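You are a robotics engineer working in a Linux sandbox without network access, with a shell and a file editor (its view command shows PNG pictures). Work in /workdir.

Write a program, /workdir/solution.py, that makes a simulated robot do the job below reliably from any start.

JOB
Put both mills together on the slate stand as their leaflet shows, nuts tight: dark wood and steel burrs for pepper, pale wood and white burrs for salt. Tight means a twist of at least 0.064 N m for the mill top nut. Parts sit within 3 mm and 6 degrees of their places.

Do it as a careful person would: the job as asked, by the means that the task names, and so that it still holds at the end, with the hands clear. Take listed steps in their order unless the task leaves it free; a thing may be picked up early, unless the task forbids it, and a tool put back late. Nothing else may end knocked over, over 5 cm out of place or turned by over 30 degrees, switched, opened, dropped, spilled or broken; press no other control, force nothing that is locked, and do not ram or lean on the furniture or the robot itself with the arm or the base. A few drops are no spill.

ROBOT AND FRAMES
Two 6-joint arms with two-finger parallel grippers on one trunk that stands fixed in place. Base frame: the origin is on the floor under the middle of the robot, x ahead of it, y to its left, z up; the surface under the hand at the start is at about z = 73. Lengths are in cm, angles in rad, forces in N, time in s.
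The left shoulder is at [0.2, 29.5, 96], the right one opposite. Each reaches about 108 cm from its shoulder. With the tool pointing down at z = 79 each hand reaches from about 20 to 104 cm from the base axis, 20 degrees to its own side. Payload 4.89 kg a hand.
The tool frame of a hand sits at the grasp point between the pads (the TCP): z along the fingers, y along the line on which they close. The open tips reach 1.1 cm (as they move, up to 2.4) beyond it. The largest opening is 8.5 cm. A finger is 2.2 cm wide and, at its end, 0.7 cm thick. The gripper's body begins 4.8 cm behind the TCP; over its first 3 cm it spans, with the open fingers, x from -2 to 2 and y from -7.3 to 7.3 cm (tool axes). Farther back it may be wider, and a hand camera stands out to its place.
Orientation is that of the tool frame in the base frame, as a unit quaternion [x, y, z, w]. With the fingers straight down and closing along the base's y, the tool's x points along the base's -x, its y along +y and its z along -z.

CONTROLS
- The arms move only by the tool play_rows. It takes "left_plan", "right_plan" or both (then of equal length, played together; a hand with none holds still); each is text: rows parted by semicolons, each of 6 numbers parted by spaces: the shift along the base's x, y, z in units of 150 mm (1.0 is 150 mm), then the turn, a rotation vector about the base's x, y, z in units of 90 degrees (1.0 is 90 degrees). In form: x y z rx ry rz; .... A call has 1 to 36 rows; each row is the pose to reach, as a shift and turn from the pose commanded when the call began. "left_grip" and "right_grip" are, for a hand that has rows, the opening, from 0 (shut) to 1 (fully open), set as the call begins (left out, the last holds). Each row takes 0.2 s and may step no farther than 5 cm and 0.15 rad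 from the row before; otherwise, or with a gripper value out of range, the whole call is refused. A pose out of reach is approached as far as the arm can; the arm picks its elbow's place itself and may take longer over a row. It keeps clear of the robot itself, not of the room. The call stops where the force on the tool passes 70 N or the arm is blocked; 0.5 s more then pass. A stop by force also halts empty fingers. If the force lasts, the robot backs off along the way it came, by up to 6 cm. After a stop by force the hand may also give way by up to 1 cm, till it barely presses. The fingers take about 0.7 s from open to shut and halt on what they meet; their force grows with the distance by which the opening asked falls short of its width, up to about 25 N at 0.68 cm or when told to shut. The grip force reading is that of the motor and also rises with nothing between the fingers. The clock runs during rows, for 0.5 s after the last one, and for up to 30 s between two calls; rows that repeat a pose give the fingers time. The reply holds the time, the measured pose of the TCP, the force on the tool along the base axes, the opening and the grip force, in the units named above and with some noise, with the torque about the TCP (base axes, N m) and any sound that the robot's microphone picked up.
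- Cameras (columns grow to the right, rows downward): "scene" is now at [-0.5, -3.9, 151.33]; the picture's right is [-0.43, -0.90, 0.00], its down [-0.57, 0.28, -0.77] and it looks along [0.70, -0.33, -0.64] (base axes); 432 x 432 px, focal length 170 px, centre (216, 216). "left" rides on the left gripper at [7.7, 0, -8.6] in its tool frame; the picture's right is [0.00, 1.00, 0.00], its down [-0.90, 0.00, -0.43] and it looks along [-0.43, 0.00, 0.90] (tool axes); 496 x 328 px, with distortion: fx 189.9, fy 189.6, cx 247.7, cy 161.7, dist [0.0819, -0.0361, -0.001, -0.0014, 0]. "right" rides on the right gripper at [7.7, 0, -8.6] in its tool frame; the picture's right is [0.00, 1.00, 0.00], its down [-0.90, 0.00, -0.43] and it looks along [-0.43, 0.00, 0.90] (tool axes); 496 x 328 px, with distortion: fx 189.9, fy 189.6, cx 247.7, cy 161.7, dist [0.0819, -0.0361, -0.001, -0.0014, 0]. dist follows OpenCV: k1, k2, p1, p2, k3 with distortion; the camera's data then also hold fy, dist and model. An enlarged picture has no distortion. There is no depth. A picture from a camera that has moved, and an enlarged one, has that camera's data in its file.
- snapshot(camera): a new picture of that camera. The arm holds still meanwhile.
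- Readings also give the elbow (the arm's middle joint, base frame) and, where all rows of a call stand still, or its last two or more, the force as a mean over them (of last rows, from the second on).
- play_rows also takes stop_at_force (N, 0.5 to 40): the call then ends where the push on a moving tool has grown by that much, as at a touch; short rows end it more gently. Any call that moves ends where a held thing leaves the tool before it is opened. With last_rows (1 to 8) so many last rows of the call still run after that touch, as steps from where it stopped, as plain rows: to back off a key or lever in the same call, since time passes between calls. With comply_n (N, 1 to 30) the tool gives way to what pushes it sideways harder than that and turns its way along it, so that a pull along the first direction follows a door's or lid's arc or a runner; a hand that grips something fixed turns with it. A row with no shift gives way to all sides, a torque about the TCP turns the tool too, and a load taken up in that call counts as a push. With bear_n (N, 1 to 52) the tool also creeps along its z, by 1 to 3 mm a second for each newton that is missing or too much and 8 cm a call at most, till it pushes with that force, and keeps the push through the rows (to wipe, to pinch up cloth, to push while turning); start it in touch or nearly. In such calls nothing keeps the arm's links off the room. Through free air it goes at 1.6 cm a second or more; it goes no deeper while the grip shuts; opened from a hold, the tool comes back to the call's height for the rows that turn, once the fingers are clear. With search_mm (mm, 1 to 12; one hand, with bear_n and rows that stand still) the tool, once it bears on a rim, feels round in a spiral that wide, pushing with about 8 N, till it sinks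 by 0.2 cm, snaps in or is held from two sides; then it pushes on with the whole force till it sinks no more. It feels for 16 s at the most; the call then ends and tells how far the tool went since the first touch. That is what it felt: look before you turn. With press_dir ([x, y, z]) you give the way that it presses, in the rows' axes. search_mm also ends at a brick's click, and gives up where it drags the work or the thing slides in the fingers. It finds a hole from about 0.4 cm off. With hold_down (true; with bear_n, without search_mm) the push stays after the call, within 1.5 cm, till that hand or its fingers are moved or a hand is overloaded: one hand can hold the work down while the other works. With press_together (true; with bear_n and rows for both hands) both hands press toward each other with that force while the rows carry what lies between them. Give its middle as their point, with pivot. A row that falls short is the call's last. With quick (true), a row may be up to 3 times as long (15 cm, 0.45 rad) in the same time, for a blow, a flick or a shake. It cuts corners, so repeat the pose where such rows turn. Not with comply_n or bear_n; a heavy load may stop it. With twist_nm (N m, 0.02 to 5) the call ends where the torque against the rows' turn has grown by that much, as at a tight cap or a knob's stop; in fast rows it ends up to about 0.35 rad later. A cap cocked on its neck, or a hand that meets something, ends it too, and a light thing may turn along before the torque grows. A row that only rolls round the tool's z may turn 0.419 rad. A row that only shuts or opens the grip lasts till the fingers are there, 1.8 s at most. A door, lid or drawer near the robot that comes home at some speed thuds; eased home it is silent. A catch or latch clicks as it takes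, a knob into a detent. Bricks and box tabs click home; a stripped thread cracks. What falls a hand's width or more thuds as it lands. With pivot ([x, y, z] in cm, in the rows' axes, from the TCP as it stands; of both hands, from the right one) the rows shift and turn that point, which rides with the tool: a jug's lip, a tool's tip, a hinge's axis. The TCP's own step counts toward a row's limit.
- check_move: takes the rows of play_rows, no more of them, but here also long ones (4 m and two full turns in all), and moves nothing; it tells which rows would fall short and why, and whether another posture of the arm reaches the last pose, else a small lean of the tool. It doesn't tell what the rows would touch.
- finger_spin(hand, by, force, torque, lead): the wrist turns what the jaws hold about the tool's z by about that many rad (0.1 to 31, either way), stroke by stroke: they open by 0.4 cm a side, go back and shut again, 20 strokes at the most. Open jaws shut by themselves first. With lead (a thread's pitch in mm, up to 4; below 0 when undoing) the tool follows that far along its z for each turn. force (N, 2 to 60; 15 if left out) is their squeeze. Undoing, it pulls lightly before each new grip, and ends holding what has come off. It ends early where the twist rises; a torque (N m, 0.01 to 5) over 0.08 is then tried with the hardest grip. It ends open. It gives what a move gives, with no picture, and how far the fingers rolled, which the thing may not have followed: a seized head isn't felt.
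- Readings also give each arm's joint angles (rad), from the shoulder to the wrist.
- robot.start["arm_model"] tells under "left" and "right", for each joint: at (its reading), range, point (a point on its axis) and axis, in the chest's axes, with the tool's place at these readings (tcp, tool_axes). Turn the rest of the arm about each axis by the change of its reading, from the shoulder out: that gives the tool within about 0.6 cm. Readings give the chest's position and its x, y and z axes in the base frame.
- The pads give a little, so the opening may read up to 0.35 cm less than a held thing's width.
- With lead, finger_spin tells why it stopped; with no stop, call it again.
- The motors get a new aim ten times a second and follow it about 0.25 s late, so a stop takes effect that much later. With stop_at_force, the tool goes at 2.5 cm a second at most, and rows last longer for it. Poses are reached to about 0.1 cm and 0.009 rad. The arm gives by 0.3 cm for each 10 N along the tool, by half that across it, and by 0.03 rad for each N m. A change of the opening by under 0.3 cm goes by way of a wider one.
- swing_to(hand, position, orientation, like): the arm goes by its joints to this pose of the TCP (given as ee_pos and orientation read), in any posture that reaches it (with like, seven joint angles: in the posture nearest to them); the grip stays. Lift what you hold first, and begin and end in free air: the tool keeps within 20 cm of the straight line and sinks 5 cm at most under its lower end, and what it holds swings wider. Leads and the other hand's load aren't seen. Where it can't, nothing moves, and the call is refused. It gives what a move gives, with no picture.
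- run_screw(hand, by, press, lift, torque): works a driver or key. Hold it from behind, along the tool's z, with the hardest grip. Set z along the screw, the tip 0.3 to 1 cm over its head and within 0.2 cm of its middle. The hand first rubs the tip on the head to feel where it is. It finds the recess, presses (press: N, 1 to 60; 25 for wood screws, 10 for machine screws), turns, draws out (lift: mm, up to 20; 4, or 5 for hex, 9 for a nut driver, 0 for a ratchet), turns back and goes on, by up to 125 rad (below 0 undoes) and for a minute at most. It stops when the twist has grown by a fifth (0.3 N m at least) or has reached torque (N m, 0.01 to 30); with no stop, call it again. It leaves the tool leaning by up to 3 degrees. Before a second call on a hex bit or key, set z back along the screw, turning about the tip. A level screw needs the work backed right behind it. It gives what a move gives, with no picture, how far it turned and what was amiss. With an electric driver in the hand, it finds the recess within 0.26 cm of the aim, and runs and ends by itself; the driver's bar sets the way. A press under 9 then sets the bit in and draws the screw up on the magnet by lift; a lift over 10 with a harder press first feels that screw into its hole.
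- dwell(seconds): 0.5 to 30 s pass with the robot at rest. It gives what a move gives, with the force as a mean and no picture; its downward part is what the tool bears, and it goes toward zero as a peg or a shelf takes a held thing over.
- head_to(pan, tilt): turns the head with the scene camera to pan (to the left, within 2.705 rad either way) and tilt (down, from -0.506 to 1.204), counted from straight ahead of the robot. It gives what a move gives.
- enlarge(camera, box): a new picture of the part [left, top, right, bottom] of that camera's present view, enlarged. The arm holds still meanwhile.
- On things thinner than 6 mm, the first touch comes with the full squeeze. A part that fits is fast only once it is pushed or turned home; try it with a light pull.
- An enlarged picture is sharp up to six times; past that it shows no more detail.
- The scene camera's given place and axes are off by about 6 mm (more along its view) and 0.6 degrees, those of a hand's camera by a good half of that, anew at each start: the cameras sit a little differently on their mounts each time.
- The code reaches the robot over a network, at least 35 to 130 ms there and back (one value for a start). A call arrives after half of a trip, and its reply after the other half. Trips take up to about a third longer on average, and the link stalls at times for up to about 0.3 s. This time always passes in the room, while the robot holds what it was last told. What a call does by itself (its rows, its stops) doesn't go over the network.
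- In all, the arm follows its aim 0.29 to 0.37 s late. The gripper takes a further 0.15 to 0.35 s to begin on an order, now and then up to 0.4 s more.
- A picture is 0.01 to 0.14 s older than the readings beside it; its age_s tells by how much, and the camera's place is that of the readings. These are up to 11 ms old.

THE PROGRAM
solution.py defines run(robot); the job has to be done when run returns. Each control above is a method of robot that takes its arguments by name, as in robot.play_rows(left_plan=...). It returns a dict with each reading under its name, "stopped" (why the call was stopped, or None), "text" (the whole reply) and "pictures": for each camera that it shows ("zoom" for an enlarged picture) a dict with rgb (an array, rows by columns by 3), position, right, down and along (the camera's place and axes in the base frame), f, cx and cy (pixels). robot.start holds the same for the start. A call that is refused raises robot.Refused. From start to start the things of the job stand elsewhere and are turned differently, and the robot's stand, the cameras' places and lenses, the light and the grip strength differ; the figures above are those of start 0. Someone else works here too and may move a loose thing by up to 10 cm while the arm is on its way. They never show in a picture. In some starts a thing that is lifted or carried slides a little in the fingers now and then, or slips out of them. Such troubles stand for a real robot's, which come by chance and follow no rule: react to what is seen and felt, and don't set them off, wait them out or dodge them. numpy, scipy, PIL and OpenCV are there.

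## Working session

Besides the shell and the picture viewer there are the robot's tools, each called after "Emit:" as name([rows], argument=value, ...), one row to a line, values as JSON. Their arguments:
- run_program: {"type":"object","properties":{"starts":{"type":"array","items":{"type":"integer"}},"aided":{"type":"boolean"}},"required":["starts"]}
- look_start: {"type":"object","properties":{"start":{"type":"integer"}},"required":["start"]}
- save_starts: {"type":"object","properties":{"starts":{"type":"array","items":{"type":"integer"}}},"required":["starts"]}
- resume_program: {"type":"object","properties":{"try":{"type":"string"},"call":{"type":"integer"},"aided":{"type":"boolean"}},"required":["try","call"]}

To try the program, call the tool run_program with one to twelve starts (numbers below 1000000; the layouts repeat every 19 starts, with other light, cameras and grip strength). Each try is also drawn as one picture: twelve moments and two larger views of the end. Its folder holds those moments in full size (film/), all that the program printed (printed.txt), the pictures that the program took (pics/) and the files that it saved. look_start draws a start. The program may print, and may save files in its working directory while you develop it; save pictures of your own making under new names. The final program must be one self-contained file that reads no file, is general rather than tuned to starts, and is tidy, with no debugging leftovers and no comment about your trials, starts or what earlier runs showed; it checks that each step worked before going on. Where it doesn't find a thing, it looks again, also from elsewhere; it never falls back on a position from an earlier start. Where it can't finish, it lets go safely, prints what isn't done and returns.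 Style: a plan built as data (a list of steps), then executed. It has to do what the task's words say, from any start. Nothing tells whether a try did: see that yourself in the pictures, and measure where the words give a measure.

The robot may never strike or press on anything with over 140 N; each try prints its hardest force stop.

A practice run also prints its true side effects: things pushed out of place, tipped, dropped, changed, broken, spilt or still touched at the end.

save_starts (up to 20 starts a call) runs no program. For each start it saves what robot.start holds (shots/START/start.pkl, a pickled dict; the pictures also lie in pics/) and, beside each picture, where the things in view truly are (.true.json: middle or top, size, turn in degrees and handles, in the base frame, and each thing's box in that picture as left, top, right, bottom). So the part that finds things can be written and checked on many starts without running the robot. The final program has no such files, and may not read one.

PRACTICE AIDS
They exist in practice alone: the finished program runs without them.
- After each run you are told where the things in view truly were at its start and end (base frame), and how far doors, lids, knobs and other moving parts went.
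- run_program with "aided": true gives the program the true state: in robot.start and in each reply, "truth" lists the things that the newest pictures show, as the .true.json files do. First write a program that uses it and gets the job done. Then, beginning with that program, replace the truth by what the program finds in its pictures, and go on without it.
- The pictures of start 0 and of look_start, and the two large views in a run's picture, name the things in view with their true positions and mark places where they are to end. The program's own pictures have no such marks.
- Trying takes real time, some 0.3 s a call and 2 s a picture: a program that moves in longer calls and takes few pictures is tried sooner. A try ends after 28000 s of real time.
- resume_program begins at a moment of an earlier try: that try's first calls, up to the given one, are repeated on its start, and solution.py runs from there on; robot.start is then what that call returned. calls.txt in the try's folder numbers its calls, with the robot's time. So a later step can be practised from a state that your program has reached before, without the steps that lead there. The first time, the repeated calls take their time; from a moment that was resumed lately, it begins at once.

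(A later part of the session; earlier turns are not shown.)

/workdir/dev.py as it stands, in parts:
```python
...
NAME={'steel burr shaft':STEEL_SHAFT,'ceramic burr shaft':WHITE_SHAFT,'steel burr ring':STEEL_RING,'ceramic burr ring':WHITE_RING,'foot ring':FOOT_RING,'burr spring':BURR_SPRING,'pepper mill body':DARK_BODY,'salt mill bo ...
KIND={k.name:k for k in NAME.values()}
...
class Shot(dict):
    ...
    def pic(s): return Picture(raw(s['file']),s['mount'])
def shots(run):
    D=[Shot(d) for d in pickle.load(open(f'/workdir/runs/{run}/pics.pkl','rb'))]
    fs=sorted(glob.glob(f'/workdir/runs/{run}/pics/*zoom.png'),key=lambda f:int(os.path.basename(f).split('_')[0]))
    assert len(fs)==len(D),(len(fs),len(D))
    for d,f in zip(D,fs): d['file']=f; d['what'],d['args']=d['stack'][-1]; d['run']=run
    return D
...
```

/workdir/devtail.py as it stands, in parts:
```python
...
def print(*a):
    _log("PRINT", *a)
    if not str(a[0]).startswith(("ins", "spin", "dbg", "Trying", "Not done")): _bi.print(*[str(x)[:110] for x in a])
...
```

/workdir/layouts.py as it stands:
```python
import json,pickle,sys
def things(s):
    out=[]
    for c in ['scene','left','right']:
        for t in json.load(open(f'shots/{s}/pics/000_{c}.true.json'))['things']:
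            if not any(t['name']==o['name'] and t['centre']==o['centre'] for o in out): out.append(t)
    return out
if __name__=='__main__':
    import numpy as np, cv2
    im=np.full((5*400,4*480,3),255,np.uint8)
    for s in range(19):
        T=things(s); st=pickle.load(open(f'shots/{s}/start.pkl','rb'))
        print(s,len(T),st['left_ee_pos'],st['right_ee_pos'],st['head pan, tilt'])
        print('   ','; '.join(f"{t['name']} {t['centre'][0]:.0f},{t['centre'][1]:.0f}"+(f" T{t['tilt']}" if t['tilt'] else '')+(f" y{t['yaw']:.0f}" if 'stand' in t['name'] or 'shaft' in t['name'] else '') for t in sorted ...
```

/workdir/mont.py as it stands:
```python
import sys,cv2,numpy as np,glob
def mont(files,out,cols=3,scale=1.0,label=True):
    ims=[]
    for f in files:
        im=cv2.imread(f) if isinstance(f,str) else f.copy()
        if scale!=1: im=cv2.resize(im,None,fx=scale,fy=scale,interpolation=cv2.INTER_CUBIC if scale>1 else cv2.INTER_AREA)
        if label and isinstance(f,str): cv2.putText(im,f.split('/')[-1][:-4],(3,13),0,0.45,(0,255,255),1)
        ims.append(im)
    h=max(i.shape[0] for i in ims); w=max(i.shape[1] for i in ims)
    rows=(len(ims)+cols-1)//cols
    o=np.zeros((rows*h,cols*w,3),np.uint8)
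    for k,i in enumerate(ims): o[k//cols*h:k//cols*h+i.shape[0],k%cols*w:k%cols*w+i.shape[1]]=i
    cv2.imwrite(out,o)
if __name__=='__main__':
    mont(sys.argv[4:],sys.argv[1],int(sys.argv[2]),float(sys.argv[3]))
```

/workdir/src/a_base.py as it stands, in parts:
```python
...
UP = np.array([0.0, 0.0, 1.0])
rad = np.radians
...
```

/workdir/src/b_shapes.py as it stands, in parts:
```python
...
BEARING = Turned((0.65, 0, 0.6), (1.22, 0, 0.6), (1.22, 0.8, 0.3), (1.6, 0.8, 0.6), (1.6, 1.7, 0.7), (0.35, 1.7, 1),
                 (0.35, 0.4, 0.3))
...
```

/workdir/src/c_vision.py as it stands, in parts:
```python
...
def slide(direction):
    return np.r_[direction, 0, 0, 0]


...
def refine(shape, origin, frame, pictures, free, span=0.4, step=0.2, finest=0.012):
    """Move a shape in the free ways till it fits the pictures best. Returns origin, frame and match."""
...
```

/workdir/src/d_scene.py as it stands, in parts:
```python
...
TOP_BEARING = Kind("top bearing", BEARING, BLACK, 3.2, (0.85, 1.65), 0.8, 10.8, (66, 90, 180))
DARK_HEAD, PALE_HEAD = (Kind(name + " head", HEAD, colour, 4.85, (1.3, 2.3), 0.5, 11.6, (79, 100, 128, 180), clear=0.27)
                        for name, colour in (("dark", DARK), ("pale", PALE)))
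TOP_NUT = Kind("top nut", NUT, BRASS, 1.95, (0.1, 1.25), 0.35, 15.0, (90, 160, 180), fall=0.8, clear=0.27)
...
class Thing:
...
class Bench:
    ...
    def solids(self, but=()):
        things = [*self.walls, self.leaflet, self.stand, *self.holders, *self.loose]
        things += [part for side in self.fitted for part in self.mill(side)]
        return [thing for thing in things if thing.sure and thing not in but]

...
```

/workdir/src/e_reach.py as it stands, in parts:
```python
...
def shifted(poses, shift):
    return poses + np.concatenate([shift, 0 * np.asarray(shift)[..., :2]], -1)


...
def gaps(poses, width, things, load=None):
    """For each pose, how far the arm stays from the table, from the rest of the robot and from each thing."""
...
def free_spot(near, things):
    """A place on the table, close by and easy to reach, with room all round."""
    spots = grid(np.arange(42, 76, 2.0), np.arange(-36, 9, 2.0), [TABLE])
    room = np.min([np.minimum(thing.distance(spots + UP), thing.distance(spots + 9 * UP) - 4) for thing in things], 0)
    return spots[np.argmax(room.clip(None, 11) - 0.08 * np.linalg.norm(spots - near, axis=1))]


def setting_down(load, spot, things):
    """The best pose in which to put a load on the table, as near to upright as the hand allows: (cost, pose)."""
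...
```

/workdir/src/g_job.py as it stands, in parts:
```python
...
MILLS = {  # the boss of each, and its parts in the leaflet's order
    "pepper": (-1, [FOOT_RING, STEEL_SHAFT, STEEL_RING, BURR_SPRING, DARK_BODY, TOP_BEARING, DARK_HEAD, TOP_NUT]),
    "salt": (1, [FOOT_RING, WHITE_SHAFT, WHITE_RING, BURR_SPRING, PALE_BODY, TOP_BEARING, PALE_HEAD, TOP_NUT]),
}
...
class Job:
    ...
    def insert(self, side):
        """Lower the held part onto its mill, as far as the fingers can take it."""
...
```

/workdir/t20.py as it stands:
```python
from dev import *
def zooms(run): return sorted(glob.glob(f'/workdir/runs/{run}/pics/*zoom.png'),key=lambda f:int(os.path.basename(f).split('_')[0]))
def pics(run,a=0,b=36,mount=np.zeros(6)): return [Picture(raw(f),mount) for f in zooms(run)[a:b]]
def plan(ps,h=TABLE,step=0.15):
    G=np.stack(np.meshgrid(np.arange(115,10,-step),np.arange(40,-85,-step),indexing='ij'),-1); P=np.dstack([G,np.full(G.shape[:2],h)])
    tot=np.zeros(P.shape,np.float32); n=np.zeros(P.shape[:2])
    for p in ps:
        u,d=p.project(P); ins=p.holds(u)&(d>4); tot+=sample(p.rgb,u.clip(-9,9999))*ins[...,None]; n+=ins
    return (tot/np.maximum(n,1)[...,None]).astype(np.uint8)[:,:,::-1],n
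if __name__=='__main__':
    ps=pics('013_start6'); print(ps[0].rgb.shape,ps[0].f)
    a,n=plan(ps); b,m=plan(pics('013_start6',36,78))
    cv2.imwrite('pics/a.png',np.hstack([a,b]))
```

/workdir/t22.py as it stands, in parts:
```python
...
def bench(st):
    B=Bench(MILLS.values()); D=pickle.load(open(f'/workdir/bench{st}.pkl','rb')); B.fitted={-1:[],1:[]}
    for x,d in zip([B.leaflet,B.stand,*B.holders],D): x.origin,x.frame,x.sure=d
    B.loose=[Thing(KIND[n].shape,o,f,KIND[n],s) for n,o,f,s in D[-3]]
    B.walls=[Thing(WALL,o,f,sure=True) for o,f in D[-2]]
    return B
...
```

```bash
cd /workdir && export OMP_NUM_THREADS=1 && cat > /tmp/dbg2.py <<'E'
import sys; sys.path.insert(0,'/workdir')
from t22 import *
B=bench(6); d=[d for d in shots('014_start25') if d.call==435][0]
for s in (-1,1): B.fitted[s]=MILLS['pepper'][1][:5]
B.loose=[p for p in B.loose if p.kind in (DARK_HEAD,PALE_HEAD,TOP_NUT)]
load=Thing(BEARING,d.load[1],d.load[2],TOP_BEARING); start=np.r_[43.8,-51.5,78.7,rad(-85),rad(-45)]
things=B.solids(); c,pose=setting_down(load,free_spot(start[:3],things),things); goal=shifted(pose,3*UP)
print(c,goal[:3],np.degrees(goal[3:]))
print(gaps(np.array([start,goal]),3.2,things,load).round(1))
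for top in (90,100,110):
  ends=[shifted(p,UP*(top-p[2])) for p in (start,goal)]
  cs=[start,*ends,goal]
  for a,b in itertools.pairwise(cs): print(top,gaps(np.linspace(a,b,20),3.2,things,load).min(1).round(1))
E
python /tmp/dbg2.py; grep -E "^\[(4[0-9][0-9]|5[0-9][0-9]) " runs/014_start34/log.txt | grep -E "set_down|choose|EXAM|inspect" | cut -c1-200 | head -20
```

```text
9.117949450772034 [60.025  3.644 78.289] [-10.  60.]
[[ 2.9 20.1  6.4  9.   9.   9.   9.   9.   9.   9.   5.8  8.8  9.   9.   9.   9.   9.   9.   9.   9.   9.   9. ]
 [ 3.2 30.4  9.   9.   5.1  8.5  9.   4.5  9.   9.   9.   9.   9.   9.   9.   9.   9.   9.   9.   9.   9.   9. ]]
90 [2.9 3.5 4.1 4.7 5.3 5.9 6.4 6.4 6.4 6.4 6.4 6.4 6.4 6.4 6.4 6.4 6.4 6.4 6.4 6.4]
90 [ 6.4  9.   9.   9.   9.   9.   9.   9.   9.   9.   9.   9.   9.   7.   6.   6.3  8.1  9.   9.  -9. ]
90 [-9.  -9.  -9.  -9.  -9.  -9.  -9.  -9.  -9.  -9.   7.8  7.4  6.8  6.2  5.5  4.9  4.5  4.4  3.8  3.2]
100 [2.9 4.1 5.2 6.3 6.4 6.4 6.4 6.4 6.4 6.4 6.4 6.4 6.4 6.4 6.4 6.4 6.4 6.4 6.4 6.4]
100 [ 6.4  9.   9.   9.   9.   9.   9.   9.   9.   9.   9.   9.   9.   9.   9.   9.   9.   9.   9.  -9. ]
100 [-9.  -9.  -9.  -9.  -9.  -9.  -9.  -9.  -9.  -9.  -9.  -9.  -9.  -9.   7.9  7.   5.9  4.7  4.3  3.2]
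110 [2.9 4.6 6.2 6.4 6.4 6.4 6.4 6.4 6.4 6.4 6.4 6.4 6.4 6.4 6.4 6.4 6.4 6.4 6.4 6.4]
110 [ 6.4  9.   9.   9.   9.   9.   9.   9.   9.   9.   9.   9.   9.   9.   9.   9.   9.   9.  -9.  -9. ]
110 [-9.  -9.  -9.  -9.  -9.  -9.  -9.  -9.  -9.  -9.  -9.  -9.  -9.  -9.  -9.  -9.   7.5  5.8  4.5  3.2]
[419 t827]      inspect  <spring [ 73.75 -20.85  75.7 ] z1.00> (, ) ->  <spring [ 73.75 -20.85  75.7 ] z1.00> cpu1
[426 t842]      inspect  <spring [60.9   0.35 75.27] z0.00> (, ) ->  <spring [60.49  0.2  75.8 ] z1.00> cpu0
[426 t842]   choose  spring [ 61.62 -35.31  77.7 ]
[426 t842]   choose  -> (G[c2.0 <spring [60.49  0.2  75.8 ] z1.00> pose[60.37  0.24 77.54][-20.  -5.] pitch-5], True)  cpu8
[456 t909]   choose  dark body [ 62.4  -26.15  77.  ]
[456 t909]   choose  -> (G[c2.0 <dark body [81.07 -2.65 76.8 ] z1.00> pose[81.01 -2.64 80.14][-10. -25.] pitch-25], True)  cpu3
[479 t967]   choose  pale body [ 61.62 -35.31  77.  ]
[479 t967]   choose  -> (G[c2.0 <pale body [ 43.09 -48.96  76.8 ] z1.00> pose[ 43.15 -48.96  80.14][ 0. 25.] pitch25], True)  cpu4
[499 t1020]   choose  top bearing [ 62.4  -26.15  83.8 ]
[499 t1020]   choose  -> (G[c1.2 <top bearing [61.12 -0.29 73.85] z1.00> pose[61.12 -0.29 76.15][0. 0.] pitch0], True)  cpu10
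[521 t1075]   choose  top bearing [ 61.62 -35.31  83.8 ]
[521 t1075]   choose  -> (G[c1.2 <top bearing [ 67.91 -48.93  73.85] z1.00> pose[ 67.91 -48.93  76.15][0. 0.] pitch0], True)  cpu4
[543 t1122]   choose  dark head [ 62.4  -26.15  84.6 ]
[543 t1122]   choose  -> (G[c1.1 <dark head [61.72 -8.43 74.7 ] z1.00> pose[61.72 -8.43 75.64][0. 0.] pitch0], True)  cpu3
[565 t1168]   choose  pale head [ 61.62 -35.31  84.6 ]
[565 t1168]   choose  -> (G[c1.0 <pale head [ 41.91 -27.9   74.87] z1.00> pose[ 41.94 -27.91  75.86][0. 0.] pitch0], True)  cpu3
[590 t1220]   choose  top nut [ 62.4  -26.15  88.  ]
[590 t1220]   choose  -> (G[c1.3 <top nut [ 48.41 -41.16  73.8 ] z1.00> pose[ 48.41 -41.16  75.81][0. 0.] pitch0], True)  cpu3
```

```bash
cd /workdir && grep -h "dbg glance" runs/014_start{31,33,36,32,23,25,19}/log.txt | sed 's/.*glance //' | awk '{k=$1; if($1!="spring")k=$1" "$2; a[k]=a[k]" "$NF} END{for(k in a)print k,a[k]}' | sort; grep -h "dbg seated" runs/014_start{31,33,36,32,23,25,19}/log.txt; grep -h " ins " runs/014_start*/log.txt | grep -v "top nut" | grep -v " 0 0 0\(.0\)\?$" | cut -c1-150; grep -h " ins " runs/014_start*/log.txt | grep -v "top nut" | grep True | sed 's/.*PRINT ins //' | awk '{for(i=1;i<=NF;i++) if($i=="left") l=$(i+1); k=$1" "$2; a[k]=a[k]" "l} END{for(k in a)print k,a[k]}' | sort
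```

```text
dark body  0.48 0.43 0.52 0.46 0.5 0.49 0.5
dark head  0.41 0.36 0.39 0.37 0.39 0.39
foot ring  0.58 0.59 0.59 0.59 0.6 0.6 0.58 0.58 0.6 0.59 0.6 0.61 0.59 0.6
pale body  0.5 0.47 0.49 0.47 0.48 0.42 0.45
pale head  0.38 0.37 0.38 0.37 0.33 0.38 0.34 0.38
spring  0.29 0.33 0.3 0.29 0.31 0.31 0.26 0.29 0.32 0.39 0.26 0.33 0.3 0.33
steel burr  0.45 0.35 0.37 0.39 0.36 0.33 0.39 0.35 0.35 0.42 0.34 0.32 0.37 0.37 0.42 0.35 0.37 0.48 0.36 0.36
top bearing  0.4 0.41 0.39 0.39 0.39 0.4 0.39 0.39 0.41 0.4 0.38 0.39 0.41
top nut  0.45 0.52 0.42 0.54 0.42 0.49 0.47 0.51 0.44 0.52 0.43 0.48
white burr  0.46 0.4 0.48 0.42 0.49 0.43 0.43 0.4 0.4 0.44 0.44 0.41 0.47 0.42
[206 t371] PRINT dbg seated steel burr ring [ 0.   -0.05 -0.  ] 0.36 0.6
[193 t357] PRINT dbg seated steel burr ring [-0.1   0.03  0.02] 0.36 0.6
[210 t420] PRINT dbg seated steel burr ring [-0.03 -0.03 -0.03] 0.34 0.6
[93 t151] PRINT ins foot ring -1 rise 0.0 left 0.48 True [5. 0.] 0.18 0 0
[99 t159] PRINT ins foot ring -1 rise 0.0 left 0.32 True [5. 0.] -0.18 0 0
[378 t759] PRINT ins top bearing -1 rise 0.3 left 0.76 True [ 5. -0.] 0.18 0 0
[384 t774] PRINT ins top bearing -1 rise 0.3 left 0.42 False [ 5. -0.] -0.18 0 0
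[259 t542] PRINT ins spring -1 rise 4.1 left 11.15 True [ 5. -0.] 0.18 0 0
[267 t559] PRINT ins spring -1 rise 4.1 left 4.03 False [ 5. -0.] -0.18 0 0
[387 t830] PRINT ins pale body 1 rise 0.0 left 0.11 True [-40.  71.] 0.18 0 0
dark body  0.02 -0.01 0.01 -0.03
dark head  -0.01 0.01
foot ring  0.01 0.01 0.04 0.01 0.49 0.48 0.32 0.04 -0.01 0.0 0.02 0.06 0.0 0.01 0.02 0.01 0.02 -0.01
pale body  0.02 0.01 -0.01 0.81 0.11 0.0 -0.01
pale head  -0.02 0.14
spring -1  11.15 11.15
spring 1  4.56
steel burr  0.01 0.01 0.03 0.03 0.05
top bearing  0.77 0.76 0.01
white burr  0.04 0.05 0.03 0.03 0.04
```

```bash
cd /workdir && export OMP_NUM_THREADS=1 && cat > t24.py <<'E'
# bias of the pre-grasp view, per run
from dev import *
for run in sys.argv[1:]:
    D=shots(run); E=[]; E2=[]; H=[]
    for d in D:
        if d.what=='look_at_load' and d.truth:
            n,o,F=d.load; k=KIND[n]; mid=d.place+d.frame@(o+F[:,2]*k.shape.height/2)
            c=[t for t in d.truth if NAME.get(t['name']) is k]
            if not c: continue
            t=min(c,key=lambda t:np.linalg.norm(t['centre']-mid)); e=(t['centre']-mid)
            if np.abs(e).max()<0.6 and abs(d.frame[2,2])>0.99: (E if 'taken' in d.args else H).append(e@d.frame)
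    st=[t for d in D[-20:] for t in (d.truth or []) if 'stand' in t['name']][0]
    print(run,len(E),'taken',np.mean(E,0).round(3),np.std(E,0).round(3),'hover',np.mean(H,0).round(3),'mount',D[-1].mount[:3].round(2),np.degrees(D[-1].mount[3:]).round(2),'stand',(D[-1].stand[0]-st['centre'])[:2].round(2))
E
python t24.py 014_start{31,33,36,32,34,23,25,19}; python - <<'E'
import pickle
D=pickle.load(open('/workdir/runs/014_start34/pics.pkl','rb'))
print(D[50]['truth'][:2])
for d in D[36:46]: print(d['stack'][-1][0],d['place'],d['eye'])
E
```

```text
014_start31 10 taken [-0.078 -0.002 -0.022] [0.065 0.027 0.024] hover [-0.064  0.011 -0.021] mount [ 0.18 -0.33  0.  ] [-0.18  0.2   0.09] stand [-0.04 -0.  ]
014_start33 12 taken [ 0.025  0.014 -0.017] [0.059 0.028 0.021] hover [0.026 0.009 0.045] mount [-0.2  -0.22 -0.12] [-0.04 -0.05  0.11] stand [ 0.01 -0.02]
014_start36 10 taken [ 0.041  0.019 -0.025] [0.049 0.029 0.022] hover [ 0.021  0.006 -0.013] mount [-0.11  0.17 -0.42] [ 0.19  0.51 -0.14] stand [0.09 0.05]
014_start32 11 taken [-0.03  -0.01  -0.023] [0.045 0.029 0.023] hover [-0.042  0.005 -0.005] mount [-0.24 -0.4  -0.8 ] [-0.16 -0.42  0.  ] stand [ 0.03 -0.03]
014_start34 17 taken [ 0.058 -0.002  0.017] [0.074 0.047 0.071] hover [0.075 0.012 0.019] mount [-0.3   0.02  0.26] [ 0.42 -0.02 -0.25] stand [-0.49  0.07]
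014_start23 11 taken [-0.075 -0.018 -0.018] [0.044 0.039 0.022] hover [-0.082  0.006 -0.022] mount [-0.03 -0.01  0.14] [-0.06 -0.46  0.06] stand [-0.01 -0.  ]
014_start25 8 taken [-0.04  -0.031 -0.025] [0.031 0.026 0.022] hover [-0.047  0.004 -0.027] mount [ 0.19  0.53 -0.36] [-0.27  0.41  0.24] stand [-0.02  0.08]
014_start19 10 taken [-0.012  0.014 -0.02 ] [0.029 0.043 0.022] hover [-0.023 -0.006 -0.014] mount [ 0.24 -0.06 -0.28] [-0.46  0.16  0.03] stand [-0.06  0.01]
[{'name': 'slate mill stand', 'centre': [62.0, -30.8, 74.6], 'size': [18.4, 9.6, 3.2], 'yaw': -95.0, 'tilt': 0, 'foot_top_z': [73.0, 76.2]}, {'name': 'foot ring', 'centre': [42.5, 9.1, 73.8], 'size': [5.0, 5.0, 1.6], 'yaw': -120.0, 'tilt': 0, 'foot_top_z': [73.0, 74.6]}]
measure_stand [ 59.17 -25.35  95.03] [ 54.63 -17.43 102.1 ]
measure_stand [ 59.17 -25.35  95.03] [ 54.63 -17.43 102.1 ]
measure_stand [ 47.39 -33.09  99.45] [ 37.19 -34.87 104.59]
measure_stand [ 47.39 -33.09  99.45] [ 37.19 -34.87 104.59]
measure_stand [ 72.36 -28.68  91.83] [ 71.93 -28.78 103.41]
measure_stand [ 72.36 -28.68  91.83] [ 71.93 -28.78 103.4 ]
measure_stand [ 55.76 -41.74  98.38] [ 50.64 -50.57 103.79]
measure_stand [ 55.76 -41.74  98.38] [ 50.64 -50.57 103.79]
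measure_stand [ 65.05 -35.47  95.11] [ 69.63 -43.35 102.25]
measure_stand [ 65.05 -35.47  95.11] [ 69.63 -43.35 102.25]
```

```bash
cd /workdir && export OMP_NUM_THREADS=1 && cat > t25.py <<'E'
# slide measure: in-hand fit along the part's axis, hover minus taken
from dev import *
ims=[]
for run in sys.argv[1:]:
    D=[d for d in shots(run) if d.what=='look_at_load']; out=[]
    for a,b in itertools.pairwise(D):
        if 'taken' not in a.args or 'hover' not in b.args: continue
        n,o,F=a.load; k=KIND[n]; r=[]; tr=[]
        for d in (a,b):
            T=Thing(k.shape,d.place+d.frame@o,d.frame@F); p=d.pic()
            oo,_,s=refine(k.shape,T.origin,T.frame,[p],[slide(T.axis)],0.9,0.1,0.02); r.append(((oo-T.origin)@T.axis,s))
            c=[t for t in d.truth if NAME.get(t['name']) is k]; e=min([t['centre']-T.middle for t in c]+[np.ones(3)*9],key=np.linalg.norm); tr.append(e@T.axis if np.linalg.norm(e)<1.5 else np.nan)
        out.append(f'{n[:11]:11} {r[0][0]:5.2f}({r[0][1]:.2f}) {r[1][0]:5.2f}({r[1][1]:.2f}) d{r[1][0]-r[0][0]:5.2f} true{tr[1]-tr[0]:5.2f}')
    print(run); print('\n'.join(out))
E
python t25.py 014_start{31,33,36,32,34,23,25,19} > /tmp/o.txt; grep -v start /tmp/o.txt | sort | awk '{printf "%s%s", $0, (NR%2? " | ":"\n")}'
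```

```text
dark body    0.00(0.35)  0.00(0.41) d 0.00 true 0.04 | dark body    0.00(0.45)  0.00(0.47) d 0.00 true 0.05
dark body    0.00(0.49)  0.02(0.40) d 0.02 true 0.00 | dark body    0.02(0.50)  0.05(0.48) d 0.03 true-0.03
dark body    0.05(0.51)  0.05(0.47) d 0.00 true-0.00 | dark body    0.05(0.51)  0.05(0.51) d 0.00 true-0.03
dark body    0.05(0.53)  0.00(0.49) d-0.05 true-0.05 | dark body    0.13(0.51)  0.07(0.50) d-0.05 true 0.03
dark head    0.00(0.44) -0.03(0.43) d-0.03 true 0.02 | dark head    0.00(0.44) -0.05(0.40) d-0.05 true 0.02
dark head    0.05(0.39)  0.10(0.36) d 0.05 true-0.04 | dark head    0.05(0.43)  0.05(0.39) d-0.00 true 0.03
dark head    0.07(0.45)  0.08(0.37) d 0.00 true 0.02 | dark head    0.12(0.42)  0.10(0.44) d-0.03 true 0.00
dark head    0.12(0.49)  0.07(0.42) d-0.05 true-0.03 | foot ring    0.00(0.48)  0.03(0.50) d 0.03 true 0.02
foot ring    0.00(0.51)  0.00(0.54) d 0.00 true-0.00 | foot ring    0.00(0.51) -0.02(0.51) d-0.02 true-0.05
foot ring    0.00(0.52)  0.03(0.53) d 0.03 true 0.04 | foot ring    0.00(0.53)  0.00(0.55) d 0.00 true-0.03
foot ring    0.00(0.53) -0.05(0.58) d-0.05 true-0.03 | foot ring    0.00(0.55) -0.02(0.52) d-0.02 true 0.00
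foot ring    0.02(0.48)  0.05(0.54) d 0.03 true 0.04 | foot ring    0.02(0.52) -0.02(0.51) d-0.05 true-0.03
foot ring    0.03(0.53)  0.05(0.53) d 0.02 true 0.05 | foot ring    0.07(0.49)  0.10(0.52) d 0.03 true-0.04
foot ring   -0.02(0.53) -0.05(0.49) d-0.03 true 0.02 | foot ring   -0.03(0.53)  0.00(0.53) d 0.03 true 0.05
foot ring   -0.05(0.50) -0.05(0.45) d 0.00 true 0.04 | foot ring   -0.05(0.52)  0.00(0.55) d 0.05 true-0.01
foot ring   -0.05(0.53) -0.05(0.56) d-0.00 true-0.01 | pale body    0.00(0.42)  0.13(0.42) d 0.13 true 0.02
pale body    0.00(0.43)  0.00(0.40) d 0.00 true-0.02 | pale body    0.00(0.44)  0.02(0.37) d 0.02 true 0.03
pale body    0.02(0.33)  0.05(0.32) d 0.03 true-0.01 | pale body    0.05(0.41)  0.03(0.39) d-0.02 true-0.06
pale body   -0.02(0.39) -0.03(0.38) d-0.00 true-0.05 | pale body   -0.03(0.43)  0.02(0.44) d 0.05 true 0.00
pale body   -0.07(0.42) -0.03(0.38) d 0.05 true 0.04 | pale head    0.00(0.39)  0.00(0.36) d 0.00 true 0.02
pale head    0.00(0.42)  0.03(0.37) d 0.03 true 0.05 | pale head    0.03(0.40)  0.03(0.40) d 0.00 true 0.01
pale head    0.05(0.43)  0.00(0.41) d-0.05 true-0.04 | pale head    0.07(0.40)  0.10(0.37) d 0.03 true-0.01
pale head   -0.03(0.40) -0.05(0.40) d-0.03 true-0.02 | pale head   -0.03(0.42)  0.00(0.42) d 0.03 true 0.00
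spring       0.00(0.35)  0.13(0.35) d 0.13 true-0.03 | spring       0.05(0.37)  0.25(0.39) d 0.20 true 0.04
spring       0.05(0.48)  0.12(0.37) d 0.08 true-0.00 | spring       0.07(0.40)  0.12(0.44) d 0.05 true 0.04
spring       0.07(0.46)  0.15(0.27) d 0.08 true 0.05 | spring       0.12(0.50)  0.23(0.42) d 0.10 true 0.05
spring       0.13(0.53)  0.25(0.45) d 0.12 true-0.04 | spring       0.15(0.44) -0.05(0.36) d-0.20 true 0.03
spring       0.22(0.47)  0.10(0.54) d-0.12 true 0.01 | spring       0.80(0.54)  0.38(0.34) d-0.42 true-0.03
spring       1.05(0.39)  1.05(0.13) d-0.00 true 0.05 | spring      -0.02(0.44) -0.10(0.38) d-0.08 true-0.04
spring      -0.03(0.49)  0.22(0.50) d 0.25 true-0.01 | spring      -0.05(0.54)  0.02(0.54) d 0.07 true-0.10
spring      -0.05(0.56) -0.12(0.47) d-0.07 true 0.05 | spring      -0.08(0.44) -0.05(0.51) d 0.02 true-0.02
steel burr   0.00(0.37) -0.05(0.38) d-0.05 true 0.01 | steel burr   0.00(0.39)  0.00(0.37) d 0.00 true-0.01
steel burr   0.00(0.39) -0.05(0.36) d-0.05 true-0.03 | steel burr   0.00(0.43)  0.02(0.40) d 0.02 true 0.01
steel burr   0.02(0.37) -0.05(0.29) d-0.07 true 0.01 | steel burr   0.03(0.37)  0.02(0.34) d-0.00 true-0.02
steel burr   0.10(0.38)  0.12(0.32) d 0.02 true-0.05 | steel burr   0.12(0.35)  0.25(0.37) d 0.13 true-0.05
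steel burr   0.15(0.46)  0.10(0.34) d-0.05 true-0.00 | steel burr  -0.03(0.42)  0.00(0.41) d 0.03 true 0.03
steel burr  -0.03(0.42) -0.05(0.40) d-0.02 true-0.03 | steel burr  -0.05(0.39) -0.13(0.42) d-0.08 true-0.06
steel burr  -0.07(0.44) -0.07(0.41) d-0.00 true 0.04 | steel burr  -0.08(0.40) -0.15(0.38) d-0.07 true-0.01
steel burr  -0.08(0.42) -0.02(0.40) d 0.05 true 0.05 | steel burr  -0.15(0.41) -0.37(0.41) d-0.22 true-0.01
top bearing  0.00(0.42) -0.02(0.49) d-0.02 true-0.02 | top bearing  0.00(0.44)  0.10(0.41) d 0.10 true-0.09
top bearing  0.00(0.46)  0.08(0.44) d 0.08 true-0.11 | top bearing  0.00(0.46) -0.03(0.49) d-0.03 true-0.08
top bearing  0.00(0.49)  0.12(0.41) d 0.12 true-0.08 | top bearing  0.23(0.41)  0.23(0.32) d-0.00 true-0.07
top bearing -0.02(0.40)  0.00(0.40) d 0.02 true-0.02 | top bearing -0.02(0.47)  0.02(0.42) d 0.05 true-0.02
top bearing -0.02(0.49) -0.03(0.49) d-0.00 true-0.07 | top bearing -0.03(0.43) -0.05(0.44) d-0.02 true-0.04
top bearing -0.03(0.51)  0.00(0.50) d 0.03 true-0.06 | top bearing -0.08(0.43) -0.08(0.47) d-0.00 true 0.01
top bearing -0.10(0.42) -0.05(0.44) d 0.05 true-0.09 | top bearing -0.10(0.45)  0.03(0.43) d 0.12 true 0.00
top bearing -0.10(0.50) -0.05(0.47) d 0.05 true-0.04 | top nut      0.00(0.46)  0.03(0.49) d 0.03 true-0.03
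top nut      0.02(0.51)  0.02(0.50) d-0.00 true  nan | top nut      0.02(0.52)  0.05(0.56) d 0.03 true  nan
top nut      0.03(0.46)  0.05(0.43) d 0.02 true  nan | top nut      0.05(0.38)  0.02(0.46) d-0.03 true-0.05
top nut      0.05(0.46)  0.08(0.48) d 0.03 true-0.02 | top nut      0.05(0.50)  0.03(0.56) d-0.02 true  nan
top nut      0.05(0.50)  0.05(0.52) d 0.00 true  nan | top nut      0.05(0.51)  0.00(0.50) d-0.05 true-0.07
top nut      0.07(0.50)  0.10(0.51) d 0.03 true-0.04 | top nut      0.12(0.47)  0.15(0.54) d 0.02 true-0.00
top nut      0.13(0.44)  0.08(0.48) d-0.05 true-0.05 | top nut      0.13(0.48)  0.07(0.44) d-0.05 true-0.06
top nut      0.15(0.52)  0.10(0.45) d-0.05 true  nan | white burr   0.00(0.40) -0.02(0.34) d-0.02 true-0.04
white burr   0.02(0.31)  0.00(0.31) d-0.02 true-0.07 | white burr   0.05(0.36) -0.05(0.30) d-0.10 true-0.07
white burr   0.10(0.36)  0.23(0.33) d 0.13 true-0.02 | white burr   0.10(0.36) -0.02(0.34) d-0.12 true 0.00
white burr   0.20(0.37)  0.00(0.25) d-0.20 true 0.04 | white burr  -0.02(0.26)  0.00(0.28) d 0.02 true 0.03
white burr  -0.02(0.36) -0.05(0.37) d-0.03 true-0.02 | white burr  -0.02(0.42) -0.60(0.27) d-0.58 true-0.47
white burr  -0.05(0.31)  0.03(0.28) d 0.07 true 0.03 | white burr  -0.05(0.40) -0.10(0.33) d-0.05 true 0.04
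white burr  -0.07(0.40)  0.23(0.32) d 0.30 true 0.01 | white burr  -0.08(0.38) -0.10(0.29) d-0.02 true-0.00
white burr  -0.08(0.42) -0.07(0.34) d 0.00 true-0.03 | white burr  -0.23(0.46) -0.32(0.36) d-0.10 true-0.01
white burr  -0.28(0.43) -0.40(0.32) d-0.12 true-0.21 | 
```

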